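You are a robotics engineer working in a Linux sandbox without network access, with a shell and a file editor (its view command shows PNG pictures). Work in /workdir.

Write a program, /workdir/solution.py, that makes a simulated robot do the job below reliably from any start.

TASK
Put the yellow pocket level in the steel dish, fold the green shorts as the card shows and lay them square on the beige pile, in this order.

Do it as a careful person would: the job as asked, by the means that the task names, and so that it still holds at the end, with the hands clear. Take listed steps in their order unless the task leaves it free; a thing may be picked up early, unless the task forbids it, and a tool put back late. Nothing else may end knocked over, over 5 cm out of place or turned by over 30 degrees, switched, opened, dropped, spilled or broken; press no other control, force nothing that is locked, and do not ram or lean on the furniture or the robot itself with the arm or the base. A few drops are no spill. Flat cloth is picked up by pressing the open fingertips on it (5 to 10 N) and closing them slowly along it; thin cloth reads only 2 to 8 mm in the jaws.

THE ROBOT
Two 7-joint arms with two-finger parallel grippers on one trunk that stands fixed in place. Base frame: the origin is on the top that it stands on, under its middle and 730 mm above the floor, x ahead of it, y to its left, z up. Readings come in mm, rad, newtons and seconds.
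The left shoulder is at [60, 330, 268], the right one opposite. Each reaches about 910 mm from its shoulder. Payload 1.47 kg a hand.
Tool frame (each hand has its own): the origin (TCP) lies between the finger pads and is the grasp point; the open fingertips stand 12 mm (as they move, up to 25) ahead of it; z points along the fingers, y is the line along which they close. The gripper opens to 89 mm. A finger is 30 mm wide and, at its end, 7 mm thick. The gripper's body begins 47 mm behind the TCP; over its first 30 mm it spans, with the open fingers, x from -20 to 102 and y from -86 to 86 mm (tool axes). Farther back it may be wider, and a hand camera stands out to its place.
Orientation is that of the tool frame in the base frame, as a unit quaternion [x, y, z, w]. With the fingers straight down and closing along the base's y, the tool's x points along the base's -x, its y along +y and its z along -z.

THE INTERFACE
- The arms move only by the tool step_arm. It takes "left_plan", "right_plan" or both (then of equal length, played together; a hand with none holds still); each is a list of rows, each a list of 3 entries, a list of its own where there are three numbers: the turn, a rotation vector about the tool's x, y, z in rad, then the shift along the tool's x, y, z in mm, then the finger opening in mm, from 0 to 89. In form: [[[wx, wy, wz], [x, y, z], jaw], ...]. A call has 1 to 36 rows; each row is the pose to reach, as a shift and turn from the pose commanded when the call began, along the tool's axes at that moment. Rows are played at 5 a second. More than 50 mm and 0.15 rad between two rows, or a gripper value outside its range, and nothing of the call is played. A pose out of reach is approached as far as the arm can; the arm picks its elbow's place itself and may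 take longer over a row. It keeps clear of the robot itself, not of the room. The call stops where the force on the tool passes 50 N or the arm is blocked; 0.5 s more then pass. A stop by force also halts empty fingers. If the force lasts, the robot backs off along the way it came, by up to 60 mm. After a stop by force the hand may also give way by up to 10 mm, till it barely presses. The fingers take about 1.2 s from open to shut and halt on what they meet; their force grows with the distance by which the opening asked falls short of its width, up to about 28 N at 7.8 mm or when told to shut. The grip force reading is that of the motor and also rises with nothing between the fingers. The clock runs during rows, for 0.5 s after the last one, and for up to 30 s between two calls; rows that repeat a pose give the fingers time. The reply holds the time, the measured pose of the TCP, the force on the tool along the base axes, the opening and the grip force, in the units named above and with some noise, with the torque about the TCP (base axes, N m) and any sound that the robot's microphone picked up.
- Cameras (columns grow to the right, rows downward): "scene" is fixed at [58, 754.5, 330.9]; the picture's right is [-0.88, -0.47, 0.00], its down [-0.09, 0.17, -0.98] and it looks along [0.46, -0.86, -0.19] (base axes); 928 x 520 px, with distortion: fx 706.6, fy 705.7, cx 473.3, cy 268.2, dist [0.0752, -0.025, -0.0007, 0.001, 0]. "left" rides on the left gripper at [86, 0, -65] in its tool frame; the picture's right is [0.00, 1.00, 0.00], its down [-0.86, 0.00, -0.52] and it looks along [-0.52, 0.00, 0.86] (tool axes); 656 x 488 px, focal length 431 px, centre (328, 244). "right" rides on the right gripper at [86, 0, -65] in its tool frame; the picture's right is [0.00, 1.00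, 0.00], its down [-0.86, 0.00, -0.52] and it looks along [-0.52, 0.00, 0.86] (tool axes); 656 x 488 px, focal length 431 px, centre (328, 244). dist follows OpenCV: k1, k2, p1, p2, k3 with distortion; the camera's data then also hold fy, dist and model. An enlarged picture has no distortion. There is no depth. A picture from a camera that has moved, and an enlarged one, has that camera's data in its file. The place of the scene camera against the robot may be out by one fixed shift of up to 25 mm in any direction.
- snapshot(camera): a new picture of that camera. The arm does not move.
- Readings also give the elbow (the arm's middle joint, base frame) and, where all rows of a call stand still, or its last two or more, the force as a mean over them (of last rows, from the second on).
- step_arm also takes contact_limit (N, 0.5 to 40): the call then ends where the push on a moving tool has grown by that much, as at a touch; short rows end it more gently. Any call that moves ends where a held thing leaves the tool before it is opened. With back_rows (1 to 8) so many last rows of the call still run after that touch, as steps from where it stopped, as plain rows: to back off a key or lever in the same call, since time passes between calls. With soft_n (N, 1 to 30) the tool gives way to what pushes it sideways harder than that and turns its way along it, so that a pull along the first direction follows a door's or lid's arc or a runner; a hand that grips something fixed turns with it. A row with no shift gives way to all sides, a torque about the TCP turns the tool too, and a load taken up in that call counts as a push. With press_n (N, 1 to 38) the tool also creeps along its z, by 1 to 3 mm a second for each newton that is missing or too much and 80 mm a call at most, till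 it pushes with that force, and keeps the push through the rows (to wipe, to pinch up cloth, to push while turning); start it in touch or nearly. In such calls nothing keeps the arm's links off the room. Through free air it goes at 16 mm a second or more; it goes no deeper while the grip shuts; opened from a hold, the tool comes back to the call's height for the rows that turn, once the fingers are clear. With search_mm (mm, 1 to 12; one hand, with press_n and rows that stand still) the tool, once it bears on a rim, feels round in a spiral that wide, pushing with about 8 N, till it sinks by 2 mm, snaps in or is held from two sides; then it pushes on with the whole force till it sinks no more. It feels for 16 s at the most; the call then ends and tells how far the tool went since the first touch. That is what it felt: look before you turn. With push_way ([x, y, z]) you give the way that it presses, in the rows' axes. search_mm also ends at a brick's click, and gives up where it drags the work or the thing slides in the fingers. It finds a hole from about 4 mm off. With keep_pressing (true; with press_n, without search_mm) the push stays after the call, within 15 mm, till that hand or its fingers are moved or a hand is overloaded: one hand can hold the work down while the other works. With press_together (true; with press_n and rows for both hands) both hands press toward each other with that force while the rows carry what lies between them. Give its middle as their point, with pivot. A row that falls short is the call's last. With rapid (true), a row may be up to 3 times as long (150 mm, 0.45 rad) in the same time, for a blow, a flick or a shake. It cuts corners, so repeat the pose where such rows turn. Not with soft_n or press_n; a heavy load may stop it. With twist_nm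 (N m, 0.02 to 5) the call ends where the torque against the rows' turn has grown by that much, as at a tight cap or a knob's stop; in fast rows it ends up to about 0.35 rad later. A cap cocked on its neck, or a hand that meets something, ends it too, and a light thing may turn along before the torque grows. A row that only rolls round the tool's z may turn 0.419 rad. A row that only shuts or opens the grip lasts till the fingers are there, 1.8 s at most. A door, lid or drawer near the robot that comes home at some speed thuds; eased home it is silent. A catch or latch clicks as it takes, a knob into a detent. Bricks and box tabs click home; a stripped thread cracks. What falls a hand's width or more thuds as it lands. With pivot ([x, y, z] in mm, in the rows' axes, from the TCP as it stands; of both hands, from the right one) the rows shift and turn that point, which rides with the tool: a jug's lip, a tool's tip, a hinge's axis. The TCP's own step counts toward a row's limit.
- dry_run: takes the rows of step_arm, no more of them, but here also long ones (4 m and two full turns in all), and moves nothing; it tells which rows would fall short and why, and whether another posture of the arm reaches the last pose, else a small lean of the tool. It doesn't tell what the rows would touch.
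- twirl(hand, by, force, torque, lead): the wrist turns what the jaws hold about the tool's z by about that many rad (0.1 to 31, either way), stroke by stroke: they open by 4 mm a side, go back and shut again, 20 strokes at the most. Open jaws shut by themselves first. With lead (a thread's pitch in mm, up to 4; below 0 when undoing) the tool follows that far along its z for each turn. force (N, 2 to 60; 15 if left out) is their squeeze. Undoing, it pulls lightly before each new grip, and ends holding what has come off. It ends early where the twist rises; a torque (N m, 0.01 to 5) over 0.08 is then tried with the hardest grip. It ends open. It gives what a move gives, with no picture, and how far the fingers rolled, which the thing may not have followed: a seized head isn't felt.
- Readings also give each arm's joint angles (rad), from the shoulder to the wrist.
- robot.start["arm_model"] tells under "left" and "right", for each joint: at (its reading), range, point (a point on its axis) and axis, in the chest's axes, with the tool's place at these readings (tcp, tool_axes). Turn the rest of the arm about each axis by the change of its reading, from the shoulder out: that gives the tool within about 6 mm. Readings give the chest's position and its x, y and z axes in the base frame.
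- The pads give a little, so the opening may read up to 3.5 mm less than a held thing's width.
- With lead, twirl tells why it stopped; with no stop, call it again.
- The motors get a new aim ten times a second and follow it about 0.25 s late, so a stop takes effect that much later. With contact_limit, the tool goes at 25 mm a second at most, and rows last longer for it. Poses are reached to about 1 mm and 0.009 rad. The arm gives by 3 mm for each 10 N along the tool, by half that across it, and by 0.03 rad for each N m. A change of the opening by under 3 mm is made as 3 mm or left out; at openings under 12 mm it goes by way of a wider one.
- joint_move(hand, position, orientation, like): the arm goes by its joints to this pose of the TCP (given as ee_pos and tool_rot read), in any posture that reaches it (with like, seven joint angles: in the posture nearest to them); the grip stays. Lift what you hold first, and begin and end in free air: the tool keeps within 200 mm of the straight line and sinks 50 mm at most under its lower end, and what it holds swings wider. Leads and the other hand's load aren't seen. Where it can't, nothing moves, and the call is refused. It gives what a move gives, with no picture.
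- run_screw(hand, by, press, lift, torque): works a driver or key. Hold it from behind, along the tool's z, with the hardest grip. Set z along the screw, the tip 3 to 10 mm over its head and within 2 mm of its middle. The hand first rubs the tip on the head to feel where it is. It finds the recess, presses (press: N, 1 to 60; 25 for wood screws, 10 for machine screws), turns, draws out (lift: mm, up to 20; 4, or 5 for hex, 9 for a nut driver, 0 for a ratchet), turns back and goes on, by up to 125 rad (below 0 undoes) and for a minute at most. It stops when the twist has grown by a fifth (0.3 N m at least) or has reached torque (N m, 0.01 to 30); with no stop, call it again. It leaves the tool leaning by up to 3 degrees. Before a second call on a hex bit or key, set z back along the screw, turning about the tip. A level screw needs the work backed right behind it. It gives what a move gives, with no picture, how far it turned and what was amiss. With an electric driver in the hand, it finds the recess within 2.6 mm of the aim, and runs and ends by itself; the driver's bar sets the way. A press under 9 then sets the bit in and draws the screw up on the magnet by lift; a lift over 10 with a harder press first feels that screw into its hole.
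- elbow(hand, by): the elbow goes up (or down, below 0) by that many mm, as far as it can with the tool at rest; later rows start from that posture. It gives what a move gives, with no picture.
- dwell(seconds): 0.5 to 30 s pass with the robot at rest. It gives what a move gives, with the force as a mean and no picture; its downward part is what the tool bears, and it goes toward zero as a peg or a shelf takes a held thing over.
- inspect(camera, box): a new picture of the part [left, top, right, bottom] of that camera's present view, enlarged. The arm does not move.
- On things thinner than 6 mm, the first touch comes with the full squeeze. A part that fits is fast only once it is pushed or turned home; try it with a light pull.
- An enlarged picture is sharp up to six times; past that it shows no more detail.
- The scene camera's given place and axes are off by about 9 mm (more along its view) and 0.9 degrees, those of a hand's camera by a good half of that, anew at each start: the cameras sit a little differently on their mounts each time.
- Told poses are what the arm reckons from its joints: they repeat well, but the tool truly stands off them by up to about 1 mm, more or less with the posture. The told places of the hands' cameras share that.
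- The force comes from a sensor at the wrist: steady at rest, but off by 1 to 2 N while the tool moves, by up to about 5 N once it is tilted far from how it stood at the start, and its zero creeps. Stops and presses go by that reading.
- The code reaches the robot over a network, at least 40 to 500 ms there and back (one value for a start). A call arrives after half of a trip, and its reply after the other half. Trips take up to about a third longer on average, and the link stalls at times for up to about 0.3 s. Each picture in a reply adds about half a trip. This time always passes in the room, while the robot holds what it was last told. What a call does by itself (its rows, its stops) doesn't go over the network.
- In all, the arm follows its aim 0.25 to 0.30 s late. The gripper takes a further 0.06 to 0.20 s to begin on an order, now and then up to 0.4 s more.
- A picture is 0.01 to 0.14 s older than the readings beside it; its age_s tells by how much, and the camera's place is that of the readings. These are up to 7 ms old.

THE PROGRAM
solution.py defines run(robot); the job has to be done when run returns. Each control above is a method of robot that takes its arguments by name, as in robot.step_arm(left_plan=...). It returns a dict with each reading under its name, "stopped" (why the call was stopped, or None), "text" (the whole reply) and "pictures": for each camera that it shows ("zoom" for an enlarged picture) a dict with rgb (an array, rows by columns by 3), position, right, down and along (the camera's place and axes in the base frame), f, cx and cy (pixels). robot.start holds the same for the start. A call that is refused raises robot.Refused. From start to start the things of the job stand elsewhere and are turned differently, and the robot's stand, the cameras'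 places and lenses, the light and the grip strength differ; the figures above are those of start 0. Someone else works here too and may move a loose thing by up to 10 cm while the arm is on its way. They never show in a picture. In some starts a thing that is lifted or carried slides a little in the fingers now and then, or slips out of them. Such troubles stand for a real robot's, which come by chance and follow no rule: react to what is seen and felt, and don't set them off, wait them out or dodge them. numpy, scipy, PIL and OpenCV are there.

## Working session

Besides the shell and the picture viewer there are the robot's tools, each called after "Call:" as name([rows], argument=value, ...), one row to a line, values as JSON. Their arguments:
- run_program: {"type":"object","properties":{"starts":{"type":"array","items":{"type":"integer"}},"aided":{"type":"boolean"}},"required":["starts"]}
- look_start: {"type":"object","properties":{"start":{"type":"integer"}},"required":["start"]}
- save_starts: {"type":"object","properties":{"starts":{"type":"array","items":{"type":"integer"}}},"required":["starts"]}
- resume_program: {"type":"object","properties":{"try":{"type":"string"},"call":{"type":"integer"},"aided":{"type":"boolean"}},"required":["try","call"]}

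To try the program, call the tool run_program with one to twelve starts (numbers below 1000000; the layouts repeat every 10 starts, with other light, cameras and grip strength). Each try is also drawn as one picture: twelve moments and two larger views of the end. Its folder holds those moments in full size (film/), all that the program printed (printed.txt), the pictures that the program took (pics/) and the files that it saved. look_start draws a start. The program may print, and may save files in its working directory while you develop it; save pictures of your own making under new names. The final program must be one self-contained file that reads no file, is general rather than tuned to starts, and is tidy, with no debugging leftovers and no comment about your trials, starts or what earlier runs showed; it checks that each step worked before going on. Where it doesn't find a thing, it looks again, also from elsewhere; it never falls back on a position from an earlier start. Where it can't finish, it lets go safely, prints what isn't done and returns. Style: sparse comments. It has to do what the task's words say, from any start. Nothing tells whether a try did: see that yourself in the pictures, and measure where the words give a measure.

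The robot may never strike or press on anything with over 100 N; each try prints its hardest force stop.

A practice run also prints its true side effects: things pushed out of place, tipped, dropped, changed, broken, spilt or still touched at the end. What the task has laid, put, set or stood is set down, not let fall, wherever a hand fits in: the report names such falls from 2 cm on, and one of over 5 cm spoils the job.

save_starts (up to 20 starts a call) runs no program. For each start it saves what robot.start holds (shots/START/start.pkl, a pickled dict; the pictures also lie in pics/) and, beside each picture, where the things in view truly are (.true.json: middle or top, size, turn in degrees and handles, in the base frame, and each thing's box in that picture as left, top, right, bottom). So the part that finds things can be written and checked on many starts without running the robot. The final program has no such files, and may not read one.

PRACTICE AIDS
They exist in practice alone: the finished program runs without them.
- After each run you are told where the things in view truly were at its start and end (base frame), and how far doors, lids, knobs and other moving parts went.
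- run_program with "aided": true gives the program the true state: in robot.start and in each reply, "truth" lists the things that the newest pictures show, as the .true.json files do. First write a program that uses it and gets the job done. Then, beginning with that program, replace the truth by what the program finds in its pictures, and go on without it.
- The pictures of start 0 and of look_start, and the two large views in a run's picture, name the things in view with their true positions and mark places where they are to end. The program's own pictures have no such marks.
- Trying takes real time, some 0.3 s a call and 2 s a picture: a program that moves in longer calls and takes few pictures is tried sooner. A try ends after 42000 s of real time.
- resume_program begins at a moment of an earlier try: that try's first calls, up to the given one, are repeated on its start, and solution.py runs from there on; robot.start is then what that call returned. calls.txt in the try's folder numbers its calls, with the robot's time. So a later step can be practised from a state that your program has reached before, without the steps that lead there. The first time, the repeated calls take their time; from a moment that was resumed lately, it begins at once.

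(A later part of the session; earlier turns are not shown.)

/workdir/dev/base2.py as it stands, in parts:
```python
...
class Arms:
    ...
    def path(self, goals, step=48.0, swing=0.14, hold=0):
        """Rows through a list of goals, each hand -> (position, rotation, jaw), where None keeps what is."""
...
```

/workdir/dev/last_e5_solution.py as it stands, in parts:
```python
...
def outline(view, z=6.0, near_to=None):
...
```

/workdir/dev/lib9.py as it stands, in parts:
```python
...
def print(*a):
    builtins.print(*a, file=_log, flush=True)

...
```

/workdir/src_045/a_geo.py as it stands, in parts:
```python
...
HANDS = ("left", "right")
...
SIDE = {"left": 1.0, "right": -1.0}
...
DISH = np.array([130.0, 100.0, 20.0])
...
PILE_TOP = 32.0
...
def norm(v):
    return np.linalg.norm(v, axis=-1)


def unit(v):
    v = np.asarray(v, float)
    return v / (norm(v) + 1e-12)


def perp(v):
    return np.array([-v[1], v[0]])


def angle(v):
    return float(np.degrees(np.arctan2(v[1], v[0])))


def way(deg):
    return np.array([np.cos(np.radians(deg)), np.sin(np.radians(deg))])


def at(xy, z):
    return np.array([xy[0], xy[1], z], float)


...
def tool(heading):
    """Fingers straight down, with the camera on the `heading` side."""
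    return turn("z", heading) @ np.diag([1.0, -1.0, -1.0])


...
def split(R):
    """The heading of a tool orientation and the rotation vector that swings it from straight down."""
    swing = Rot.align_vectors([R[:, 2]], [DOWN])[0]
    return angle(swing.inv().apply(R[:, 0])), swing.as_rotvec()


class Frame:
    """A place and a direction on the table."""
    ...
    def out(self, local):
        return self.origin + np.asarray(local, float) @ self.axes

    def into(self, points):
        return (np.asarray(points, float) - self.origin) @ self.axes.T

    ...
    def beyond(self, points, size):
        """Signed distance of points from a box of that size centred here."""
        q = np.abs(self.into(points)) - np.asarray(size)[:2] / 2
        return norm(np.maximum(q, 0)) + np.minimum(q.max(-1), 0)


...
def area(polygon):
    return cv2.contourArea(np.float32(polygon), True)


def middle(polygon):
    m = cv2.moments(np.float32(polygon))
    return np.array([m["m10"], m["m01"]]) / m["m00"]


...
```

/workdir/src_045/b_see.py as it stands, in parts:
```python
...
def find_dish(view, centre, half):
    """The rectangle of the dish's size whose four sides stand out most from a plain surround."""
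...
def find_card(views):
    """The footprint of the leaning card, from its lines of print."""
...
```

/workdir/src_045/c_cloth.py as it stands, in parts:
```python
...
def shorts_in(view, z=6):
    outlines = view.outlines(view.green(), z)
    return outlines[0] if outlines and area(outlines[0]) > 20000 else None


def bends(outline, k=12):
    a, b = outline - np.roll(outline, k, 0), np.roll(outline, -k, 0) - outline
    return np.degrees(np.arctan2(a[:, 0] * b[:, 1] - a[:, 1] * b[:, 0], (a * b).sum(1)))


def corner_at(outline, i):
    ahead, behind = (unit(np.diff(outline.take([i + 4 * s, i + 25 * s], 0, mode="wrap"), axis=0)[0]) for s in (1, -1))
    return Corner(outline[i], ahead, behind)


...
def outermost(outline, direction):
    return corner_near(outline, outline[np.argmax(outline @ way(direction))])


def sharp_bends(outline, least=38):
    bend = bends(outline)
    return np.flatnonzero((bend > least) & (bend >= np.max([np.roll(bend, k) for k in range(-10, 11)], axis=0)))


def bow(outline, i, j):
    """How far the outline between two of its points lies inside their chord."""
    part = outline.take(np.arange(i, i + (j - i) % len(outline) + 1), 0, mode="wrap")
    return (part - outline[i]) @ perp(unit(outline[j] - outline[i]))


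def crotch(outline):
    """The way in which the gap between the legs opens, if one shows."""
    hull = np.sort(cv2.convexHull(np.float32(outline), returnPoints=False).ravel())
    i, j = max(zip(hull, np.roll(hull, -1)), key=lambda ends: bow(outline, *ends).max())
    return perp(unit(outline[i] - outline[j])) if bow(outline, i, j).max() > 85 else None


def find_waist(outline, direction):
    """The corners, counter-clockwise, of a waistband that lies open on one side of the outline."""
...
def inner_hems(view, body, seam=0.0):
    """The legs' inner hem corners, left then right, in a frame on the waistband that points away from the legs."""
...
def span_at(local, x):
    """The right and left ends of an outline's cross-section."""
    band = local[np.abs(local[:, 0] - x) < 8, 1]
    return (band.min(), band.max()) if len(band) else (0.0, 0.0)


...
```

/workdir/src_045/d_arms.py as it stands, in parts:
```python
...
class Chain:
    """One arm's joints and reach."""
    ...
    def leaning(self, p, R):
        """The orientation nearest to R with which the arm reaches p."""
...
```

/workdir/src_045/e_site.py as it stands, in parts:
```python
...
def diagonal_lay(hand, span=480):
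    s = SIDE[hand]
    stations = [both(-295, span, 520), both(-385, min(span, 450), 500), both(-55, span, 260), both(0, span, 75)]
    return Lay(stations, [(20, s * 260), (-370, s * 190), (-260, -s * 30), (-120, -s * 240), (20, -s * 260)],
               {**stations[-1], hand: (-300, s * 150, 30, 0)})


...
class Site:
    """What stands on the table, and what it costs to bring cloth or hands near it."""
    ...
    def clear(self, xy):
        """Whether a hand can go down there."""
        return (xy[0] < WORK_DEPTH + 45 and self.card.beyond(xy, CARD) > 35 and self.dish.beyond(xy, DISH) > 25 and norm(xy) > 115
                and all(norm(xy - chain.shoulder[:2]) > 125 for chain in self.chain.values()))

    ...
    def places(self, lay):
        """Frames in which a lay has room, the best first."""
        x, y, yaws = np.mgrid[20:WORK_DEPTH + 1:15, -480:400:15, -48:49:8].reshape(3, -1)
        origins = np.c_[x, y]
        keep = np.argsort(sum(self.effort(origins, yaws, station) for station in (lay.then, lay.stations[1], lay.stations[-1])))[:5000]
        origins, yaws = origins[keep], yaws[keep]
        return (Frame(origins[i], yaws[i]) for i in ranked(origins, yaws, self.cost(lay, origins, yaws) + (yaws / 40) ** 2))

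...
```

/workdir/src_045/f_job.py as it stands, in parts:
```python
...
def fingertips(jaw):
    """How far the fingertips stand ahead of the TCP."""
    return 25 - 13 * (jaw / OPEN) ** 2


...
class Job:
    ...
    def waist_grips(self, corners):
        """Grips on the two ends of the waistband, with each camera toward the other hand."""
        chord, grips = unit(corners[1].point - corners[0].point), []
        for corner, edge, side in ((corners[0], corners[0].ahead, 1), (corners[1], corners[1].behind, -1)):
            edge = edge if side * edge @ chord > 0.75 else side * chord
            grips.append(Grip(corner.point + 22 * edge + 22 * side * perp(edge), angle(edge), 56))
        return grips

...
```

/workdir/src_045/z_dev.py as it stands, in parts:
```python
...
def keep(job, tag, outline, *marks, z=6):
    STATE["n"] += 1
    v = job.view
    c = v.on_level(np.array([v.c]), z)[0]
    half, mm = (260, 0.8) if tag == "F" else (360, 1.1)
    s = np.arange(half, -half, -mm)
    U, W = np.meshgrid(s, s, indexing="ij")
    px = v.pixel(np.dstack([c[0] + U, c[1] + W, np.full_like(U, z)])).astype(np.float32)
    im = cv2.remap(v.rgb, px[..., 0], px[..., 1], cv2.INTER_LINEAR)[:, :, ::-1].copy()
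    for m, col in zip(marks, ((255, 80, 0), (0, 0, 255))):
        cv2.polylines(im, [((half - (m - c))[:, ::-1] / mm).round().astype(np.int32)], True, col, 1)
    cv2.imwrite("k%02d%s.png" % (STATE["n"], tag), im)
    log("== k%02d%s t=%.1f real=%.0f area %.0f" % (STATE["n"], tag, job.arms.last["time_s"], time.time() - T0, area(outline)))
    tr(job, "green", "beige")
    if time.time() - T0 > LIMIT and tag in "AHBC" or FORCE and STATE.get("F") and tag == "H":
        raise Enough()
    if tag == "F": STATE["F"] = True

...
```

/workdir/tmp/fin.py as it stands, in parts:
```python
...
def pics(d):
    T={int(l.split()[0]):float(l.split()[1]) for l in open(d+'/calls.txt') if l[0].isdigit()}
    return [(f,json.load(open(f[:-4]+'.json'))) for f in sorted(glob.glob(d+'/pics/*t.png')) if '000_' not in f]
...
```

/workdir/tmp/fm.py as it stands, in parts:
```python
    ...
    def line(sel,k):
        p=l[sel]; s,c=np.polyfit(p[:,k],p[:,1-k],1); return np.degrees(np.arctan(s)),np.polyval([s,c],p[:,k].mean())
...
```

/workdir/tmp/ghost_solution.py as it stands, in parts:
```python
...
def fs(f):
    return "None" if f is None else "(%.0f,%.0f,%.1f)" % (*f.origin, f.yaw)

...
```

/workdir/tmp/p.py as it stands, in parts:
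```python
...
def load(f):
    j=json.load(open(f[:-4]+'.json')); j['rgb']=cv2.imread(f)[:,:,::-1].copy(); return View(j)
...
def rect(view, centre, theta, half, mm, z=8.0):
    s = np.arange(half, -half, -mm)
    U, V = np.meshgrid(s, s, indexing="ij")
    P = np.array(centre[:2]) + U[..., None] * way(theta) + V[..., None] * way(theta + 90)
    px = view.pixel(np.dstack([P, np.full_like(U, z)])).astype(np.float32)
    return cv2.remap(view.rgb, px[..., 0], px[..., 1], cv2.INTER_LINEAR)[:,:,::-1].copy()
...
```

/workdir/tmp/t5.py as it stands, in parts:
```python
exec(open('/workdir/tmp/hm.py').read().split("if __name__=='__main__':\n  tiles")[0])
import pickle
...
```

View /workdir/tmp/a.png

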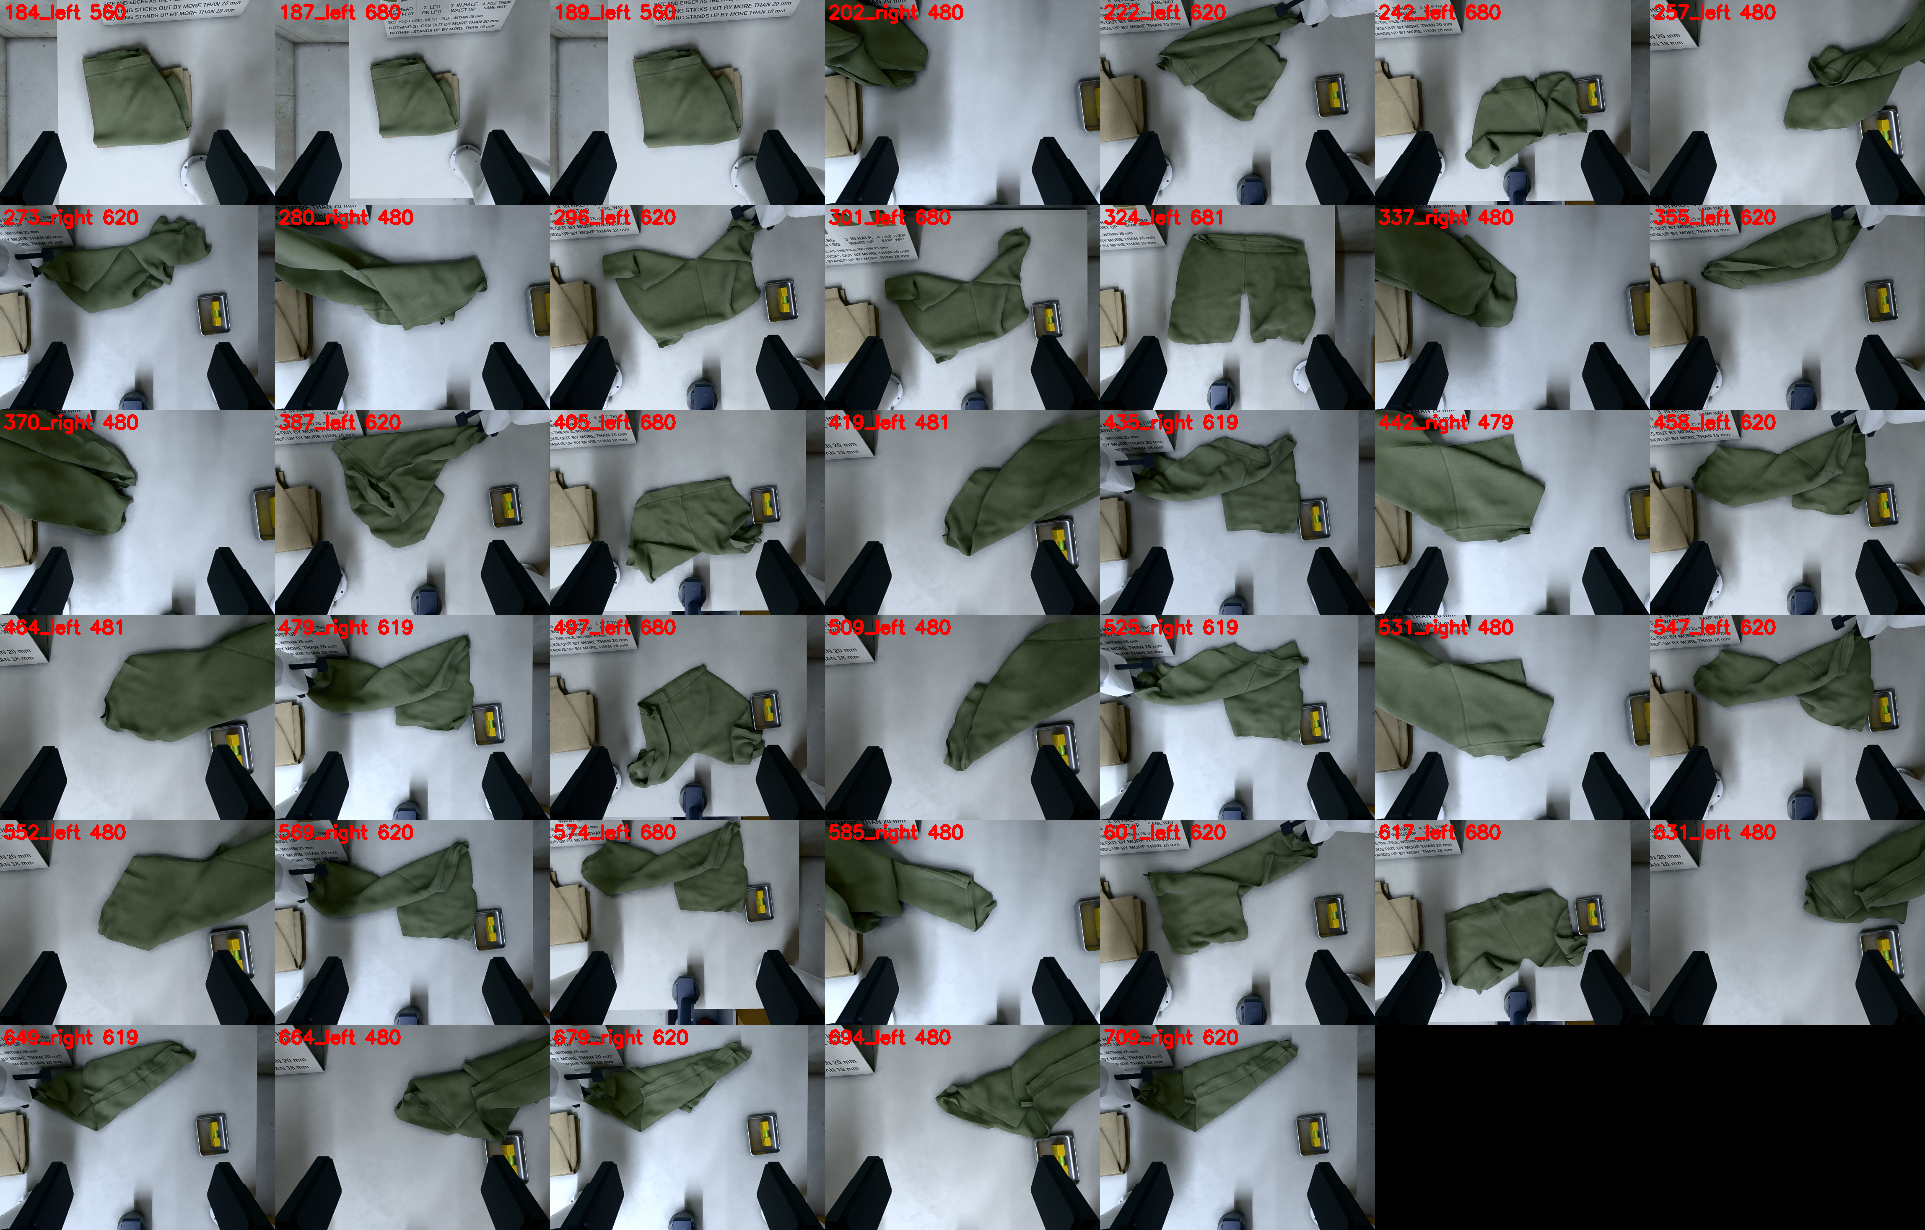

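```bash
cd /workdir; cat src/c_cloth.py; cat > tmp/q.py <<'E'
exec(open('/workdir/tmp/fin.py').read().split("if __name__")[0])
for f in 'd_arms','e_site','f_job': exec(open(f'/workdir/src/{f}.py').read())
import pickle
start=pickle.load(open('/workdir/shots/181/start.pkl','rb'))
ch={h:Chain(start,h) for h in HANDS}
def site_of(d):
    P=pics(d); vs=[load(f) for f,j in P[:3]]
    card=find_card(vs[1:]); pile=next(filter(None,map(find_pile,vs)),None); dish=find_dish(vs[0],(300,-330),330) or find_dish(vs[1],(330,80),330)
    return Site(ch,card,dish,pile)
E
python3 - <<'E'
exec(open('/workdir/tmp/q.py').read())
d='runs/045_start269'; site=site_of(d); print(fs(site.card),fs(site.dish),fs(site.pile))
for n in ('242','301','324','405','497','574','617'):
    v=load(f'{d}/pics/{n}_left.png'); o=shorts_in(v,6)
    print(n,'area %.0f'%area(o))
    for dirn in (0,-35,35,180):
        w=find_waist(o,dirn)
        if w:
            g=Job.waist_grips(None,w); print('   ',dirn,[c.point for c in w],[(x.point,site.clear(x.point)) for x in g]); break
    if n=='324':
        w=find_waist(o,0)
        if w:
            body=Frame((w[0].point+w[1].point)/2,angle(w[1].point-w[0].point)-90); print(fs(body),inner_hems(v,body),np.abs([span_at(body.into(o),x) for x in (-200,-330)]))
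E
```

```text
# The shorts' outline

Corner = namedtuple("Corner", "point ahead behind")  # with the ways of its two edges, counter-clockwise


def shorts_in(view, z=6):
    outlines = view.outlines(view.green(), z)
    return outlines[0] if outlines and area(outlines[0]) > 20000 else None


def bends(outline, k=12):
    a, b = outline - np.roll(outline, k, 0), np.roll(outline, -k, 0) - outline
    return np.degrees(np.arctan2(a[:, 0] * b[:, 1] - a[:, 1] * b[:, 0], (a * b).sum(1)))


def corner_at(outline, i):
    ahead, behind = (unit(np.diff(outline.take([i + 4 * s, i + 25 * s], 0, mode="wrap"), axis=0)[0]) for s in (1, -1))
    return Corner(outline[i], ahead, behind)


def corner_near(outline, point, reach=25):
    near = norm(outline - point) < reach
    return corner_at(outline, int(np.argmax(np.where(near, bends(outline), -999)))) if near.any() else None


def outermost(outline, direction):
    return corner_near(outline, outline[np.argmax(outline @ way(direction))])


def sharp_bends(outline, least=38):
    bend = bends(outline)
    return np.flatnonzero((bend > least) & (bend >= np.max([np.roll(bend, k) for k in range(-10, 11)], axis=0)))


def bow(outline, i, j):
    """How far the outline between two of its points lies inside their chord."""
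    part = outline.take(np.arange(i, i + (j - i) % len(outline) + 1), 0, mode="wrap")
    return (part - outline[i]) @ perp(unit(outline[j] - outline[i]))


def crotch(outline):
    """The way in which the gap between the legs opens, if one shows."""
    hull = np.sort(cv2.convexHull(np.float32(outline), returnPoints=False).ravel())
    i, j = max(zip(hull, np.roll(hull, -1)), key=lambda ends: bow(outline, *ends).max())
    return perp(unit(outline[i] - outline[j])) if bow(outline, i, j).max() > 85 else None


def find_waist(outline, direction):
    """The corners, counter-clockwise, of a waistband that lies open on one side of the outline."""
    if area(outline) < 100000:
        return None
    bend, n, legs, best = bends(outline), len(outline), crotch(outline), None
    shortest, longest, roundest = (295, 380, 42) if legs is None else (275, 405, 64)
    for i in sharp_bends(outline, 30):
        for j in sharp_bends(outline, 30):
            chord = outline[j] - outline[i]
            inward = perp(unit(chord))
            if not shortest < norm(chord) < longest or inward @ way(direction) > -0.7 or legs is not None and inward @ legs < 0.72:
                continue
            sag = bow(outline, i, j)
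            seams = min(unit(outline[(i - 55) % n] - outline[i]) @ inward, unit(outline[(j + 55) % n] - outline[j]) @ inward)
            score = bend[i] + bend[j] - np.abs(sag).max()
            if -roundest < sag.min() and sag.max() < 42 and seams > 0.7 and (best is None or score > best[0]):
                best = score, (corner_at(outline, i), corner_at(outline, j))


def inside(outline, points):
    contour = np.float32(outline)
    return np.array([cv2.pointPolygonTest(contour, (float(x), float(y)), False) > 0 for x, y in points])


def depth_in(polygon, points):
    distance = cKDTree(resampled(polygon)).query(points)[0]
    return np.where(inside(polygon, points), distance, -distance)


def inner_hems(view, body, seam=0.0):
    """The legs' inner hem corners, left then right, in a frame on the waistband that points away from the legs."""
    along, across = np.arange(-540.0, -340.0, 2.0), seam + np.arange(-130.0, 131.0, 2.0)
    grid = body.out(np.dstack(np.meshgrid(along, across, indexing="ij")))
    patches = cv2.connectedComponents(cv2.medianBlur((view.from_above(view.green(), grid, 4) > 0.5).astype(np.uint8), 5))[1]
    cloth = (patches > 0) & (np.bincount(patches.ravel())[patches] > 400)
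    ends = np.where(cloth.any(0), along[cloth.argmax(0)], 0)
    hem = max(np.percentile(ends[side], 20) for side in (across > seam + 40, across < seam - 40))
    bare = across[ends > hem + 34]
    runs = [run for run in np.split(bare, np.flatnonzero(np.diff(bare) > 3) + 1) if len(run)]
    gap = min(runs, key=lambda run: np.abs(run - seam).min()) if runs else [seam]
    strips = [(ends[np.abs(across - edge - side * 26) < 12], edge) for side, edge in ((1, gap[-1]), (-1, gap[0]))]
    if hem > -385 or not all(len(strip) and np.median(strip) < -385 for strip, _ in strips):
        return None
    return np.array([[np.median(strip), edge] for strip, edge in strips])


def folded_edge(outline, yaw):
    """A frame on the far end of the straight edge of shorts that lie leg on leg, pointing to the waist."""
    frame = Frame(middle(outline), yaw)
    for _ in range(4):
        local = frame.into(outline)
        top = np.percentile(local[:, 0], 94)
        stations = np.arange(top - 260, top - 40, 10)
        edge = [local[np.abs(local[:, 0] - s) < 5, 1].max(initial=-500) for s in stations]
        slope, offset = np.polyfit(stations, edge, 1)
        frame = Frame(frame.out([top, offset + slope * top]), frame.yaw + np.degrees(np.arctan(slope)))
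    return frame


def span_at(local, x):
    """The right and left ends of an outline's cross-section."""
    band = local[np.abs(local[:, 0] - x) < 8, 1]
    return (band.min(), band.max()) if len(band) else (0.0, 0.0)


def pile_under(view, guess):
    """Where the pile stands, from what shows of it and of the table round the shorts that lie on it."""
    grid = grid_about(middle(FOLDED), 230, 6.0).reshape(-1, 2)
    grid = grid[np.abs(depth_in(FOLDED, grid)) < 55]
    beige = cv2.morphologyEx((view.beige() & (view.light > 0.4)).astype(np.uint8), cv2.MORPH_OPEN, np.ones((5, 5)))
    table = (np.hypot(view.red, view.blue) < 0.08) & (view.light > 0.5)
    shown, bare = (grid[view.from_above(mask, guess.out(grid)[None], PILE_TOP)[0] > 0.9] for mask in (beige, table))
    if (depth_in(FOLDED, shown) < -4).sum() < 35:
        return guess

    def miss(p):
        shape = Frame(p[:2], p[2]).out(FOLDED)
        return np.r_[np.minimum(depth_in(shape, shown) + 2, 0), np.maximum(depth_in(shape, bare) - 4, 0), 0.1 * (shape - FOLDED).ravel()]

    return guess.moved(least_squares(miss, np.zeros(3), loss="soft_l1", f_scale=3.0, x_scale=[1, 1, 0.3], max_nfev=40).x)


def untidiness(outline, pile):
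    """By about how many mm an outline misses that of a pair folded neatly on the pile; below 0 if it doesn't."""
    local = pile.into(outline)
    proud = np.array([FOLDED_BOX[0] - local.min(0), local.max(0) - FOLDED_BOX[1]])
    frame, miss = fitted(FOLDED, outline, pile)
    log("   proud", proud.ravel(), "size", proud.sum(0), "turn %.1f miss %.1f" % (wrap(frame.yaw - pile.yaw), miss))  #dev
    return max(proud.max() - 16, -proud.min() - 22, (np.abs(proud.sum(0)) - [20, 17]).max(), 3 * (abs(wrap(frame.yaw - pile.yaw)) - 7), 3 * (miss - 9))
(622,390,4.0) (320,-278,10.0) (161,641,10.2)
242 area 98228
301 area 133762
    180 [array([171.7, 140. ]), array([ 341.1, -200.8])] [(array([200. , 127.1]), True), (array([ 346.2, -170.1]), True)]
324 area 187585
405 area 123535
497 area 135057
574 area 123566
617 area 136346
```

```bash
cd /workdir; cat > tmp/w.py <<'E'
exec(open('/workdir/tmp/q.py').read())
import pickle
rows=[]
for d in sorted(glob.glob('/workdir/runs/04[1345]_start*')):
    P=pics(d)
    for k,(f,j) in enumerate(P):
        if abs(j['position'][2]-680)<5:
            try:
                v=load(f); o=shorts_in(v,6)
            except Exception as e: continue
            if o is None or area(o)<100000: continue
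            nxt=[(os.path.basename(g)[:-4],round(q['position'][2])) for g,q in P[k+1:k+3]]
            prv=[(os.path.basename(g)[:-4],round(q['position'][2])) for g,q in P[max(k-2,0):k]]
            rows.append((f,o,prv,nxt))
pickle.dump(rows,open('/workdir/tmp/w.pkl','wb')); print(len(rows))
E
time python3 tmp/w.py; cat > tmp/w2.py <<'E'
exec(open('/workdir/tmp/q.py').read())
rows=pickle.load(open('/workdir/tmp/w.pkl','rb'))
def anyw(o,fw=None): return next(filter(None,((fw or find_waist)(o,d) for d in (0,-35,35,180))),None)
def draw(f,o,w=None,marks=True,half=380,mm=2.6):
    v=load(f); c=middle(o); im=rect(v,c,0,half,mm,6)
    px=lambda p:tuple(((half-(np.array(p)-c))/mm)[::-1].round().astype(int).tolist())
    if marks:
        for i in sharp_bends(o,30): cv2.circle(im,px(o[i]),3,(0,255,255),-1)
    if w: cv2.line(im,px(w[0].point),px(w[1].point),(0,0,255),2)
    cv2.putText(im,f.split('/')[3][:3]+'/'+f.split('/')[3][-3:]+' '+os.path.basename(f)[:3]+' %.0f'%(area(o)/1000),(3,14),0,0.5,(0,0,255),2); return im
def grid(T,n):
    while len(T)%n: T.append(T[0]*0)
    cv2.imwrite('/workdir/tmp/a.png',np.vstack([np.hstack(T[i:i+n]) for i in range(0,len(T),n)]))
if __name__=='__main__':
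    miss=[r for r in rows if not anyw(r[1])]
    print(len(rows),len(miss))
    grid([draw(f,o) for f,o,_,_ in miss if area(o)>115000][:42],7)
E
python3 tmp/w2.py
```

```text
210
210 24
real	0m14.339s
user	0m9.340s
sys	0m0.545s
```

View /workdir/tmp/a.png

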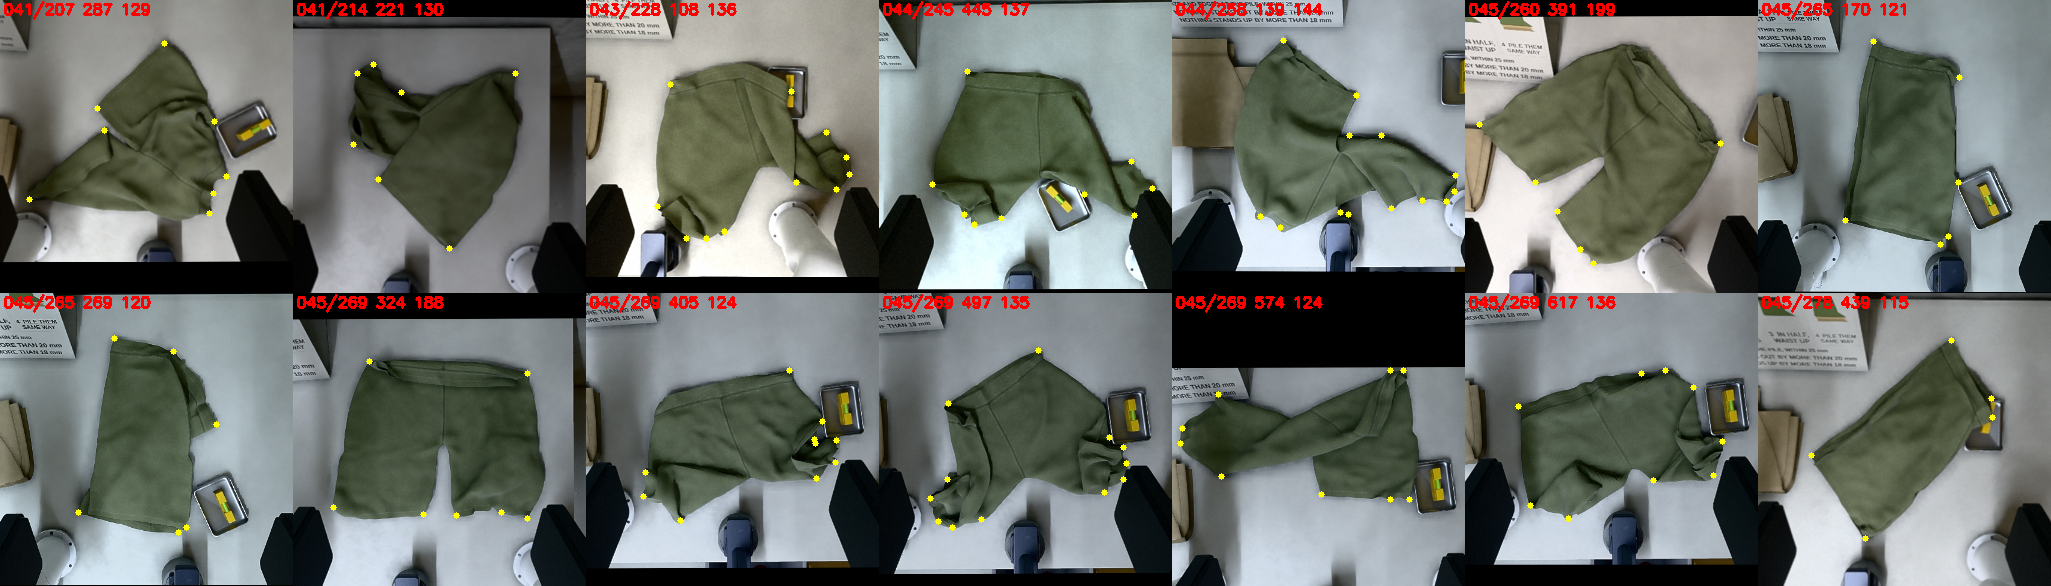

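```bash
cd /workdir; cat > tmp/b.py <<'E'
exec(open('/workdir/tmp/q.py').read())
rows=[]
for d in sorted(glob.glob('/workdir/runs/04[345]_start*')):
    P=pics(d); site=site_of(d); F={}
    for k,(f,j) in enumerate(P):
        if k>8 and abs(j['position'][2]-620)<5 and any(abs(q['position'][2]-480)<5 for g,q in P[k-2:k]):
            hand='left' if 'left' in f[-9:] else 'right'; side=SIDE[hand]
            if hand not in F: F[hand]=next(site.places(diagonal_lay(hand,480)))
            frame=F[hand]; off=norm(frame.out([-190,side*40])-j['position'][:2])
            v=load(f); o=shorts_in(v,6)
            c=outermost(o,frame.yaw+180-side*30); x,y=frame.into(c.point)
            br='waist' if find_waist(o,frame.yaw+180) else 'small' if area(o)<95000 and site.clear(c.point) else 'hem' if x<-160 and side*y>-40 and site.clear(c.point) else 'blocked' if x<-160 and side*y>-40 else 'other'
            rows.append((f,o,hand,frame,site,br))
            print(d[-12:],os.path.basename(f)[:3],hand,'off %.0f area %.0f xy %.0f %.0f dish %.0f'%(off,area(o)/1000,x,side*y,site.dish.beyond(c.point,DISH)),br)
pickle.dump([(f,o,h,(fr.origin,fr.yaw),br) for f,o,h,fr,s,br in rows],open('/workdir/tmp/b.pkl','wb'))
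E
time python3 tmp/b.py > tmp/b.txt; awk '{print $NF}' tmp/b.txt | sort | uniq -c; awk '{s[$1]=s[$1]" "$2":"$NF} END{for(k in s) print k,s[k]}' tmp/b.txt | sort; grep -v "hem$\|waist$" tmp/b.txt
```

```text
      2 blocked
     81 hem
      5 other
     11 small
      9 waist
043_start220  086:hem 249:hem
043_start221  085:blocked 251:hem
043_start222  087:hem
043_start223  084:hem 243:hem
043_start224  084:hem 249:hem
043_start225  084:hem 247:hem
043_start226  087:hem 252:hem
043_start227  083:hem 243:hem
043_start228  086:hem 143:hem 200:hem 249:hem
043_start229  085:hem 253:hem
043_start232  092:hem 257:hem
043_start233  085:hem 246:hem
044_start240  105:hem
044_start241  088:hem 204:hem 314:hem 363:hem 494:hem 623:hem
044_start242  087:hem
044_start243  086:hem 202:hem
044_start244  087:hem 190:hem
044_start245  085:hem 212:small 245:small 295:waist 428:hem 473:hem
044_start246  087:hem 245:hem 295:small 327:waist
044_start247  087:hem
044_start248  087:hem 230:hem
044_start249  087:hem 144:waist
044_start254  088:hem 250:hem 390:hem 545:hem
044_start258  084:small 120:hem 171:hem 335:waist
045_start260  085:hem 183:hem 277:hem 327:small 364:waist
045_start261  088:hem
045_start262  088:hem
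045_start263  086:hem
045_start264  083:hem
045_start265  085:hem 202:hem 297:hem 345:hem
045_start266  087:hem
045_start267  084:hem 224:hem 274:hem 404:waist
045_start268  105:hem 190:hem 283:hem 375:hem
045_start269  083:hem 222:waist 273:other 296:waist 355:small 387:hem 435:hem 458:other 479:hem 525:blocked 547:other 569:hem 601:hem 649:small 679:small 709:small
045_start271  086:hem 237:small 269:hem
045_start278  087:hem 204:hem 357:hem 505:small 536:other 557:other 605:waist
043_start221 085 right off 59 area 135 xy -350 115 dish 14 blocked
044_start245 212 left off 1 area 71 xy -69 272 dish 370 small
044_start245 245 left off 1 area 91 xy -271 132 dish 127 small
044_start246 295 right off 1 area 85 xy -315 105 dish 161 small
044_start258 084 left off 0 area 93 xy -237 223 dish 428 small
045_start260 327 right off 4 area 95 xy -239 141 dish 107 small
045_start269 273 right off 1 area 95 xy -74 330 dish 149 other
045_start269 355 left off 1 area 76 xy -81 186 dish 434 small
045_start269 458 left off 1 area 119 xy -121 208 dish 447 other
045_start269 525 right off 1 area 116 xy -325 210 dish 21 blocked
045_start269 547 left off 1 area 117 xy -97 238 dish 481 other
045_start269 649 right off 1 area 83 xy -5 298 dish 214 small
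045_start269 679 right off 0 area 79 xy -14 311 dish 207 small
045_start269 709 right off 1 area 81 xy 11 309 dish 232 small
045_start271 237 left off 1 area 69 xy -79 132 dish 385 small
045_start278 505 left off 0 area 80 xy -25 340 dish 586 small
045_start278 536 left off 1 area 98 xy -81 250 dish 485 other
045_start278 557 right off 1 area 104 xy -158 189 dish 41 other
real	0m50.428s
user	0m49.958s
sys	0m2.013s
```

```bash
cd /workdir; python3 tmp/fin.py 044 last 2>&1 | cut -c1-150; python3 tmp/fin.py 045 last 2>&1 | grep pile; cat src/z_dev.py | head -110; cat build.py
```

```text
240 180 pile (237,416,-3.7)
    206 proud [-6.9 12.   0.8 -5.2] size [266.9 316.8] turn 2.8 miss 5.4 untidy -4.0
    225 proud [-5.6 12.3  3.7 -4.6] size [271.1 317.7] turn 3.1 miss 4.9 untidy -3.7
241 168 pile (113,773,-4.7)
241 279 pile (113,773,-4.7)
241 434 pile (113,773,-4.6)
    461 proud [-23.   -9.3   3.   -8.6] size [253.  292.1] turn 5.9 miss 9.4 untidy 1.2
    466 proud [-22.5  -9.1   2.9  -8.9] size [253.4 292. ] turn 6.1 miss 9.3 untidy 1.0
241 565 pile (74,767,6.5)
    590 proud [-12.7   1.5   9.4  -5.8] size [269.7 305.7] turn -3.7 miss 8.2 untidy -2.5
    595 proud [-12.8   1.4   9.   -6. ] size [269.2 305.4] turn -3.6 miss 8.2 untidy -2.3
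241 693 pile (53,760,15.5)
    723 proud [-20.9  -3.6   9.9  -2.2] size [261.9 304.2] turn 2.6 miss 7.3 untidy -1.1
    741 proud [-19.8  -2.7   9.4  -1.2] size [262.5 306.1] turn 3.5 miss 6.7 untidy -2.2
242 164 pile (236,671,-13.8)
    189 proud [-9.3 -7.   5.3 -0.4] size [269.  302.6] turn 0.7 miss 6.6 untidy -7.1
    209 proud [-5.5 -6.2  6.3 -2.5] size [273.8 301.2] turn 0.2 miss 5.9 untidy -8.2
243 167 pile (248,686,-7.4)
243 273 pile (249,686,-7.6)
    296 proud [-8.9 -3.7  2.1 -6. ] size [266.2 300.3] turn 1.6 miss 7.8 untidy -3.7
    315 proud [-6.8 -6.3  3.3 -4. ] size [269.5 299.7] turn 0.8 miss 6.6 untidy -6.7
244 154 pile (26,686,23.7)
244 279 pile (26,686,23.8)
    305 proud [-24.6  10.8  15.6   0.3] size [264.  321.1] turn 4.2 miss 6.6 untidy 2.6
    324 proud [-20.4  10.7  15.7   2. ] size [268.4 322.7] turn 4.5 miss 5.8 untidy -0.3
245 178 pile (187,654,18.3)
245 352 pile (187,653,18.4)
    376 proud [-23.2  17.4  14.1   5.4] size [263.9 332.8] turn 4.4 miss 6.9 untidy 5.8
    394 proud [-21.2  15.9  13.7   4.9] size [265.5 330.8] turn 4.7 miss 6.1 untidy 3.8
245 627 pile (187,654,18.3)
    650 proud [-21.2   6.9  12.9  -8.3] size [264.7 308.6] turn -0.1 miss 5.0 untidy -0.8
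    668 proud [-17.9   6.8  15.4  -8.9] size [270.5 307.9] turn 0.5 miss 3.8 untidy -0.6
246 163 pile (73,764,-8.2)
    190 proud [-6.8 22.3  3.9 -2.6] size [270.1 329.7] turn 1.3 miss 5.8 untidy 6.3
    210 proud [-6.8 21.7  3.8 -4.6] size [270.  327.1] turn 1.7 miss 5.4 untidy 5.7
246 385 pile (74,765,-8.4)
    411 proud [-2.7  9.5 15.4 -7.6] size [285.7 311.9] turn -0.4 miss 6.5 untidy -0.6
    429 proud [ -4.3   9.5  15.5 -11. ] size [284.1 308.5] turn 1.1 miss 5.9 untidy -0.5
247 166 pile (190,673,-3.9)
    191 proud [-12.3   6.4   9.4   0.4] size [270.2 316.8] turn 2.8 miss 4.7 untidy -6.6
    211 proud [-11.9   5.7   9.5   2.1] size [270.6 317.8] turn 2.7 miss 4.2 untidy -6.5
248 170 pile (240,478,0.4)
    196 proud [ -3.6 -33.2  36.1  37.6] size [305.6 314.4] turn -0.5 miss 9.0 untidy 21.6
    201 proud [ -3.  -32.1  35.9  37.4] size [306.  315.2] turn -0.6 miss 9.0 untidy 21.4
248 304 pile (239,478,0.3)
    329 proud [ -0.  -10.1  -4.4  -7.9] size [268.6 292. ] turn 1.0 miss 5.6 untidy 1.0
    348 proud [-0.6 -9.7 -6.5 -7.4] size [265.9 292.9] turn 1.4 miss 5.2 untidy 0.1
249 192 pile (145,639,9.5)
    216 proud [ -7.6 -17.5  -1.2  12.9] size [264.2 305.4] turn 5.0 miss 6.7 untidy -3.1
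    236 proud [ -6.6 -16.5  -2.7  12. ] size [263.7 305.4] turn 4.6 miss 6.3 untidy -4.0
254 164 pile (28,674,23.2)
    192 proud [-24.1  13.3  18.3  -4.2] size [267.2 319.1] turn 2.0 miss 6.7 untidy 2.3
    211 proud [-20.2  12.6  16.4  -5.5] size [269.2 317.1] turn 1.1 miss 6.3 untidy 0.4
254 322 pile (20,670,24.8)
    350 proud [27.8 21.4 55.5 -5. ] size [356.3 326.5] turn -5.1 miss 11.6 untidy 63.3
    355 proud [28.5 21.4 55.4 -4.1] size [357.  327.3] turn -13.1 miss 11.0 untidy 64.0
254 459 pile (20,671,24.7)
    486 proud [ 0.6 -2.8 15.7 22.2] size [289.3 329.4] turn -3.7 miss 7.1 untidy 6.2
    492 proud [ 0.4 -2.6 16.1 21.6] size [289.5 329. ] turn -3.3 miss 7.0 untidy 5.6
254 617 pile (-18,662,30.2)
    642 proud [-21.6   4.1   9.3   5.5] size [260.7 319.6] turn 6.2 miss 6.4 untidy -0.4
    661 proud [-19.4   2.9   8.3   5.4] size [261.9 318.3] turn 5.1 miss 6.4 untidy -2.6
258 250 pile (225,473,2.7)
    275 proud [  0.  -27.4  12.2  15.7] size [285.2 298.3] turn 0.6 miss 6.6 untidy 5.4
    294 proud [  0.2 -27.6  11.1  17.1] size [284.3 299.5] turn 1.6 miss 6.3 untidy 5.6
260 493 pile (222,420,-4.1)
261 166 pile (108,765,-4.6)
262 165 pile (232,675,-14.0)
263 163 pile (244,678,-7.1)
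264 161 pile (14,697,23.0)
265 165 pile (179,646,17.6)
265 263 pile (179,646,17.7)
265 435 pile (179,647,17.6)
266 165 pile (77,775,-8.2)
267 161 pile (194,670,-3.7)
267 346 pile (139,693,2.2)
267 464 pile (139,693,2.3)
268 445 pile (240,473,0.5)
269 159 pile (160,641,10.0)
271 167 pile (110,761,-4.3)
271 340 pile (109,761,-4.1)
278 166 pile (237,474,0.3)
278 277 pile (238,475,0.1)
278 431 pile (238,475,-0.1)
278 665 pile (237,474,0.1)


# ---- development overlay
import time, builtins, traceback
np.set_printoptions(precision=1, suppress=True, linewidth=220)
GHOST = False
LIMIT = 11000
FORCE = False
V = {}
T0 = time.time()
_log = open("log.txt", "w")
STATE = {"n": 0, "ghost": None, "truth": None, "slid": False}

def log(*a):
    builtins.print(*a, file=_log, flush=True)

def fs(f):
    return "None" if f is None else "(%.0f,%.0f,%.1f)" % (*f.origin, f.yaw)

def note(job, tag):
    A = job.arms
    log("  ", tag, "t=%.1f real=%.0f" % (A.last["time_s"], time.time() - T0), *["| %s %s g%.1f F%s" % (h[0], A.measured(h)[0].round().astype(int).tolist(), A.gap(h), A.force(h).round(1).tolist()) for h in HANDS if A.jaw[h] < 88 or tag == "touch" and A.pos(h)[2] < 100])

def tr(job, *names):
    for t in STATE["truth"] or []:
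        if any(n in t["name"] for n in names):
            log("      T", t["name"][:12], *["%s=%s" % (k, str(t[k]).replace(".0", "").replace(" ", "")) for k in ("centre", "top", "yaw", "own_corners", "top_z", "lies_open") if k in t])

class Spy:
    def __init__(self, robot): self._r = robot
    def __getattr__(self, k): return getattr(self._r, k)
    def snapshot(self, **kw):
        r = self._r.snapshot(**kw)
        STATE["truth"] = r.get("truth")
        return r

def keep(job, tag, outline, *marks, z=6):
    STATE["n"] += 1
    v = job.view
    c = v.on_level(np.array([v.c]), z)[0]
    half, mm = (260, 0.8) if tag == "F" else (360, 1.1)
    s = np.arange(half, -half, -mm)
    U, W = np.meshgrid(s, s, indexing="ij")
    px = v.pixel(np.dstack([c[0] + U, c[1] + W, np.full_like(U, z)])).astype(np.float32)
    im = cv2.remap(v.rgb, px[..., 0], px[..., 1], cv2.INTER_LINEAR)[:, :, ::-1].copy()
    for m, col in zip(marks, ((255, 80, 0), (0, 0, 255))):
        cv2.polylines(im, [((half - (m - c))[:, ::-1] / mm).round().astype(np.int32)], True, col, 1)
    cv2.imwrite("k%02d%s.png" % (STATE["n"], tag), im)
    log("== k%02d%s t=%.1f real=%.0f area %.0f" % (STATE["n"], tag, job.arms.last["time_s"], time.time() - T0, area(outline)))
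    tr(job, "green", "beige")
    if time.time() - T0 > LIMIT and tag in "AHBC" or FORCE and STATE.get("F") and tag == "H":
        raise Enough()
    if tag == "F": STATE["F"] = True

class Enough(BaseException):
    pass

def again(job):
    log("PASSED")
    if FORCE: raise Trouble("once more")

def troubled(job):
    if GHOST and STATE.get("tried"): raise Enough()
    STATE["tried"] = True

def glance(job):
    if not GHOST:
        STATE["truth"] = job.arms.robot.snapshot(camera="scene").get("truth"); tr(job, "green")

def pressing(press):
    return {} if GHOST else {"press_n": press}

def ghost_floor(arms, hand):
    return 125 if GHOST and STATE.get("cloth") else -99

def ghost(job, kind, frame, side=1):
    if not GHOST: return
    P = {"T": [(0, -side * 130), (90, side * 30), (90, side * 300), (-90, side * 300), (-90, side * 30)],
         "B": [(20, side * 260), (-150, side * 240), (-320, side * 158), (-230, -side * 30), (-100, -side * 60), (-100, -side * 240), (20, -side * 260)],
         "H": [(445, 175), (220, 235), (0, 180), (0, -180), (220, -235), (445, -175)],
         "C": [(25, 178), (-200, 240), (-410, 245), (-435, 35), (-230, 0), (-435, -35), (-410, -245), (-200, -240), (25, -178)],
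         "D": [(-240, 20), (-250, -250), (0, -232), (250, -160), (250, 20)], "F": FOLDED}[kind]
    P = resampled(frame.out(np.array(P, float)))
    STATE["ghost"] = P if area(P) > 0 else P[::-1]

def ghost_outline(job, outline):
    STATE["cloth"] = True
    return STATE["ghost"] if GHOST and STATE["ghost"] is not None else outline

def ghost_hems(hems, after=False):
    return np.array([[-455., 8 if after else 35], [-450, -8 if after else -35]]) if GHOST else hems

def setup(robot):
    V.update(variant(robot))
    log("variant", V)
    if GHOST:
        Arms.holds = lambda self, hand: self.jaw[hand] == 0
    inner = Job.fold
    def fold(self):
        try: return inner(self)
        except (Trouble, robot.Refused) as e: log("END", e); raise
        except Enough: log("END enough"); raise Trouble("enough")
        except Exception: log(traceback.format_exc()); raise
    Job.fold = fold
import sys,re,ast
parts=['a_geo','b_see','c_cloth','d_arms','e_site','f_job']
s=''.join(open(f'/workdir/src/{p}.py').read() for p in parts)
mode=sys.argv[1]
if mode=='final':
    s=''.join(l for l in s.splitlines(True) if not l.rstrip().endswith('#dev'))
    s=re.sub(r'V\.get\("\w+", ([^()]*)\)',r'\1',s).replace('**pressing(press)','press_n=press')
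    assert not re.search(r'\bV\.get|GHOST|pressing\(|\blog\(',s.replace('np.log(','')), re.findall(r'.*(?:V\.get|GHOST|pressing\(|[^.]\blog\().*',s)
else:
    s+=open('/workdir/src/z_dev.py').read()+open('/workdir/src/variants.py').read()
    if mode=='ghost': s=s.replace('\nGHOST = False','\nGHOST = True')
ast.parse(s)
open('/workdir/solution.py','w').write(s); print('ok',len(s.splitlines()))
```

```bash
cd /workdir; cat > tmp/w3.py <<'E'
exec(open('/workdir/tmp/w2.py').read().split("if __name__")[0])
def sb(outline,least,k):
    bend=bends(outline,k)
    return np.flatnonzero((bend > least) & (bend >= np.max([np.roll(bend, q) for q in range(-10, 11)], axis=0)))
def fw(outline,direction,k=30,lims=((295,380,42),(275,405,64))):
    bend, n, legs, best = bends(outline,k), len(outline), crotch(outline), None
    shortest, longest, roundest = lims[legs is not None]
    C=sb(outline,30,k)
    for i in C:
        for j in C:
            chord = outline[j] - outline[i]
            inward = perp(unit(chord))
            if not shortest < norm(chord) < longest or inward @ way(direction) > -0.7 or legs is not None and inward @ legs < 0.72:
                continue
            sag = bow(outline, i, j)
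            seams = min(unit(outline[(i - 55) % n] - outline[i]) @ inward, unit(outline[(j + 55) % n] - outline[j]) @ inward)
            score = bend[i] + bend[j] - np.abs(sag).max()
            if -roundest < sag.min() and sag.max() < 42 and seams > 0.7 and (best is None or score > best[0]):
                best = score, (corner_at(outline, i), corner_at(outline, j))
    return best and best[1]
miss=[r for r in rows if not anyw(r[1])]
T=[]
for k in (24,36):
    n=0
    for f,o,_,_ in miss:
        w=anyw(o,lambda o,d:fw(o,d,k))
        if w: n+=1; T.append(draw(f,o,w,False)); print(k,f[14:],'%.0f'%norm(w[0].point-w[1].point))
    while len(T)%7: T.append(T[0]*0)
grid(T,7)
E
python3 tmp/w3.py; python3 - <<'E'
exec(open('/workdir/tmp/q.py').read())
# lean at the pat spots, over the layouts
for d in sorted(glob.glob('/workdir/runs/045_start26*')):
    pile=site_of(d).pile; out=[]
    for spot in ([248,-172],[160,-282],[16,-232],[30,-38],[238,-32],[234,-148]):
        R=ch['left'].leaning(at(pile.out(spot),PILE_TOP+8+fingertips(36)),tool(pile.yaw)); out.append('%.0f/%.1f'%(np.degrees(norm(split(R)[1])),np.abs(R[2,:2])@[15,25]))
    print(d[-3:],out)
E
```

```text
24 043_start228/pics/108_right.png 305
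24 044_start245/pics/445_left.png 326
24 045_start260/pics/391_right.png 340
24 045_start269/pics/405_left.png 330
36 043_start228/pics/108_right.png 314
36 044_start245/pics/445_left.png 276
36 045_start260/pics/391_right.png 336
36 045_start269/pics/405_left.png 334
260 ['0/0.0', '0/0.0', '0/0.0', '4/1.6', '0/0.0', '0/0.0']
261 ['0/0.0', '0/0.0', '1/0.6', '0/0.0', '0/0.0', '0/0.0']
262 ['0/0.0', '0/0.0', '8/4.3', '0/0.0', '0/0.0', '0/0.0']
263 ['0/0.0', '0/0.0', '1/0.7', '0/0.0', '0/0.0', '0/0.0']
264 ['0/0.0', '0/0.0', '9/4.7', '0/0.0', '0/0.0', '0/0.0']
265 ['0/0.0', '0/0.0', '0/0.0', '0/0.0', '0/0.0', '0/0.0']
266 ['0/0.0', '3/1.6', '0/0.1', '0/0.0', '0/0.0', '0/0.0']
267 ['0/0.0', '0/0.0', '9/4.5', '0/0.0', '0/0.0', '0/0.0']
268 ['0/0.0', '0/0.0', '0/0.0', '0/0.0', '0/0.0', '0/0.0']
269 ['0/0.0', '0/0.0', '8/3.0', '0/0.0', '0/0.0', '0/0.0']
```

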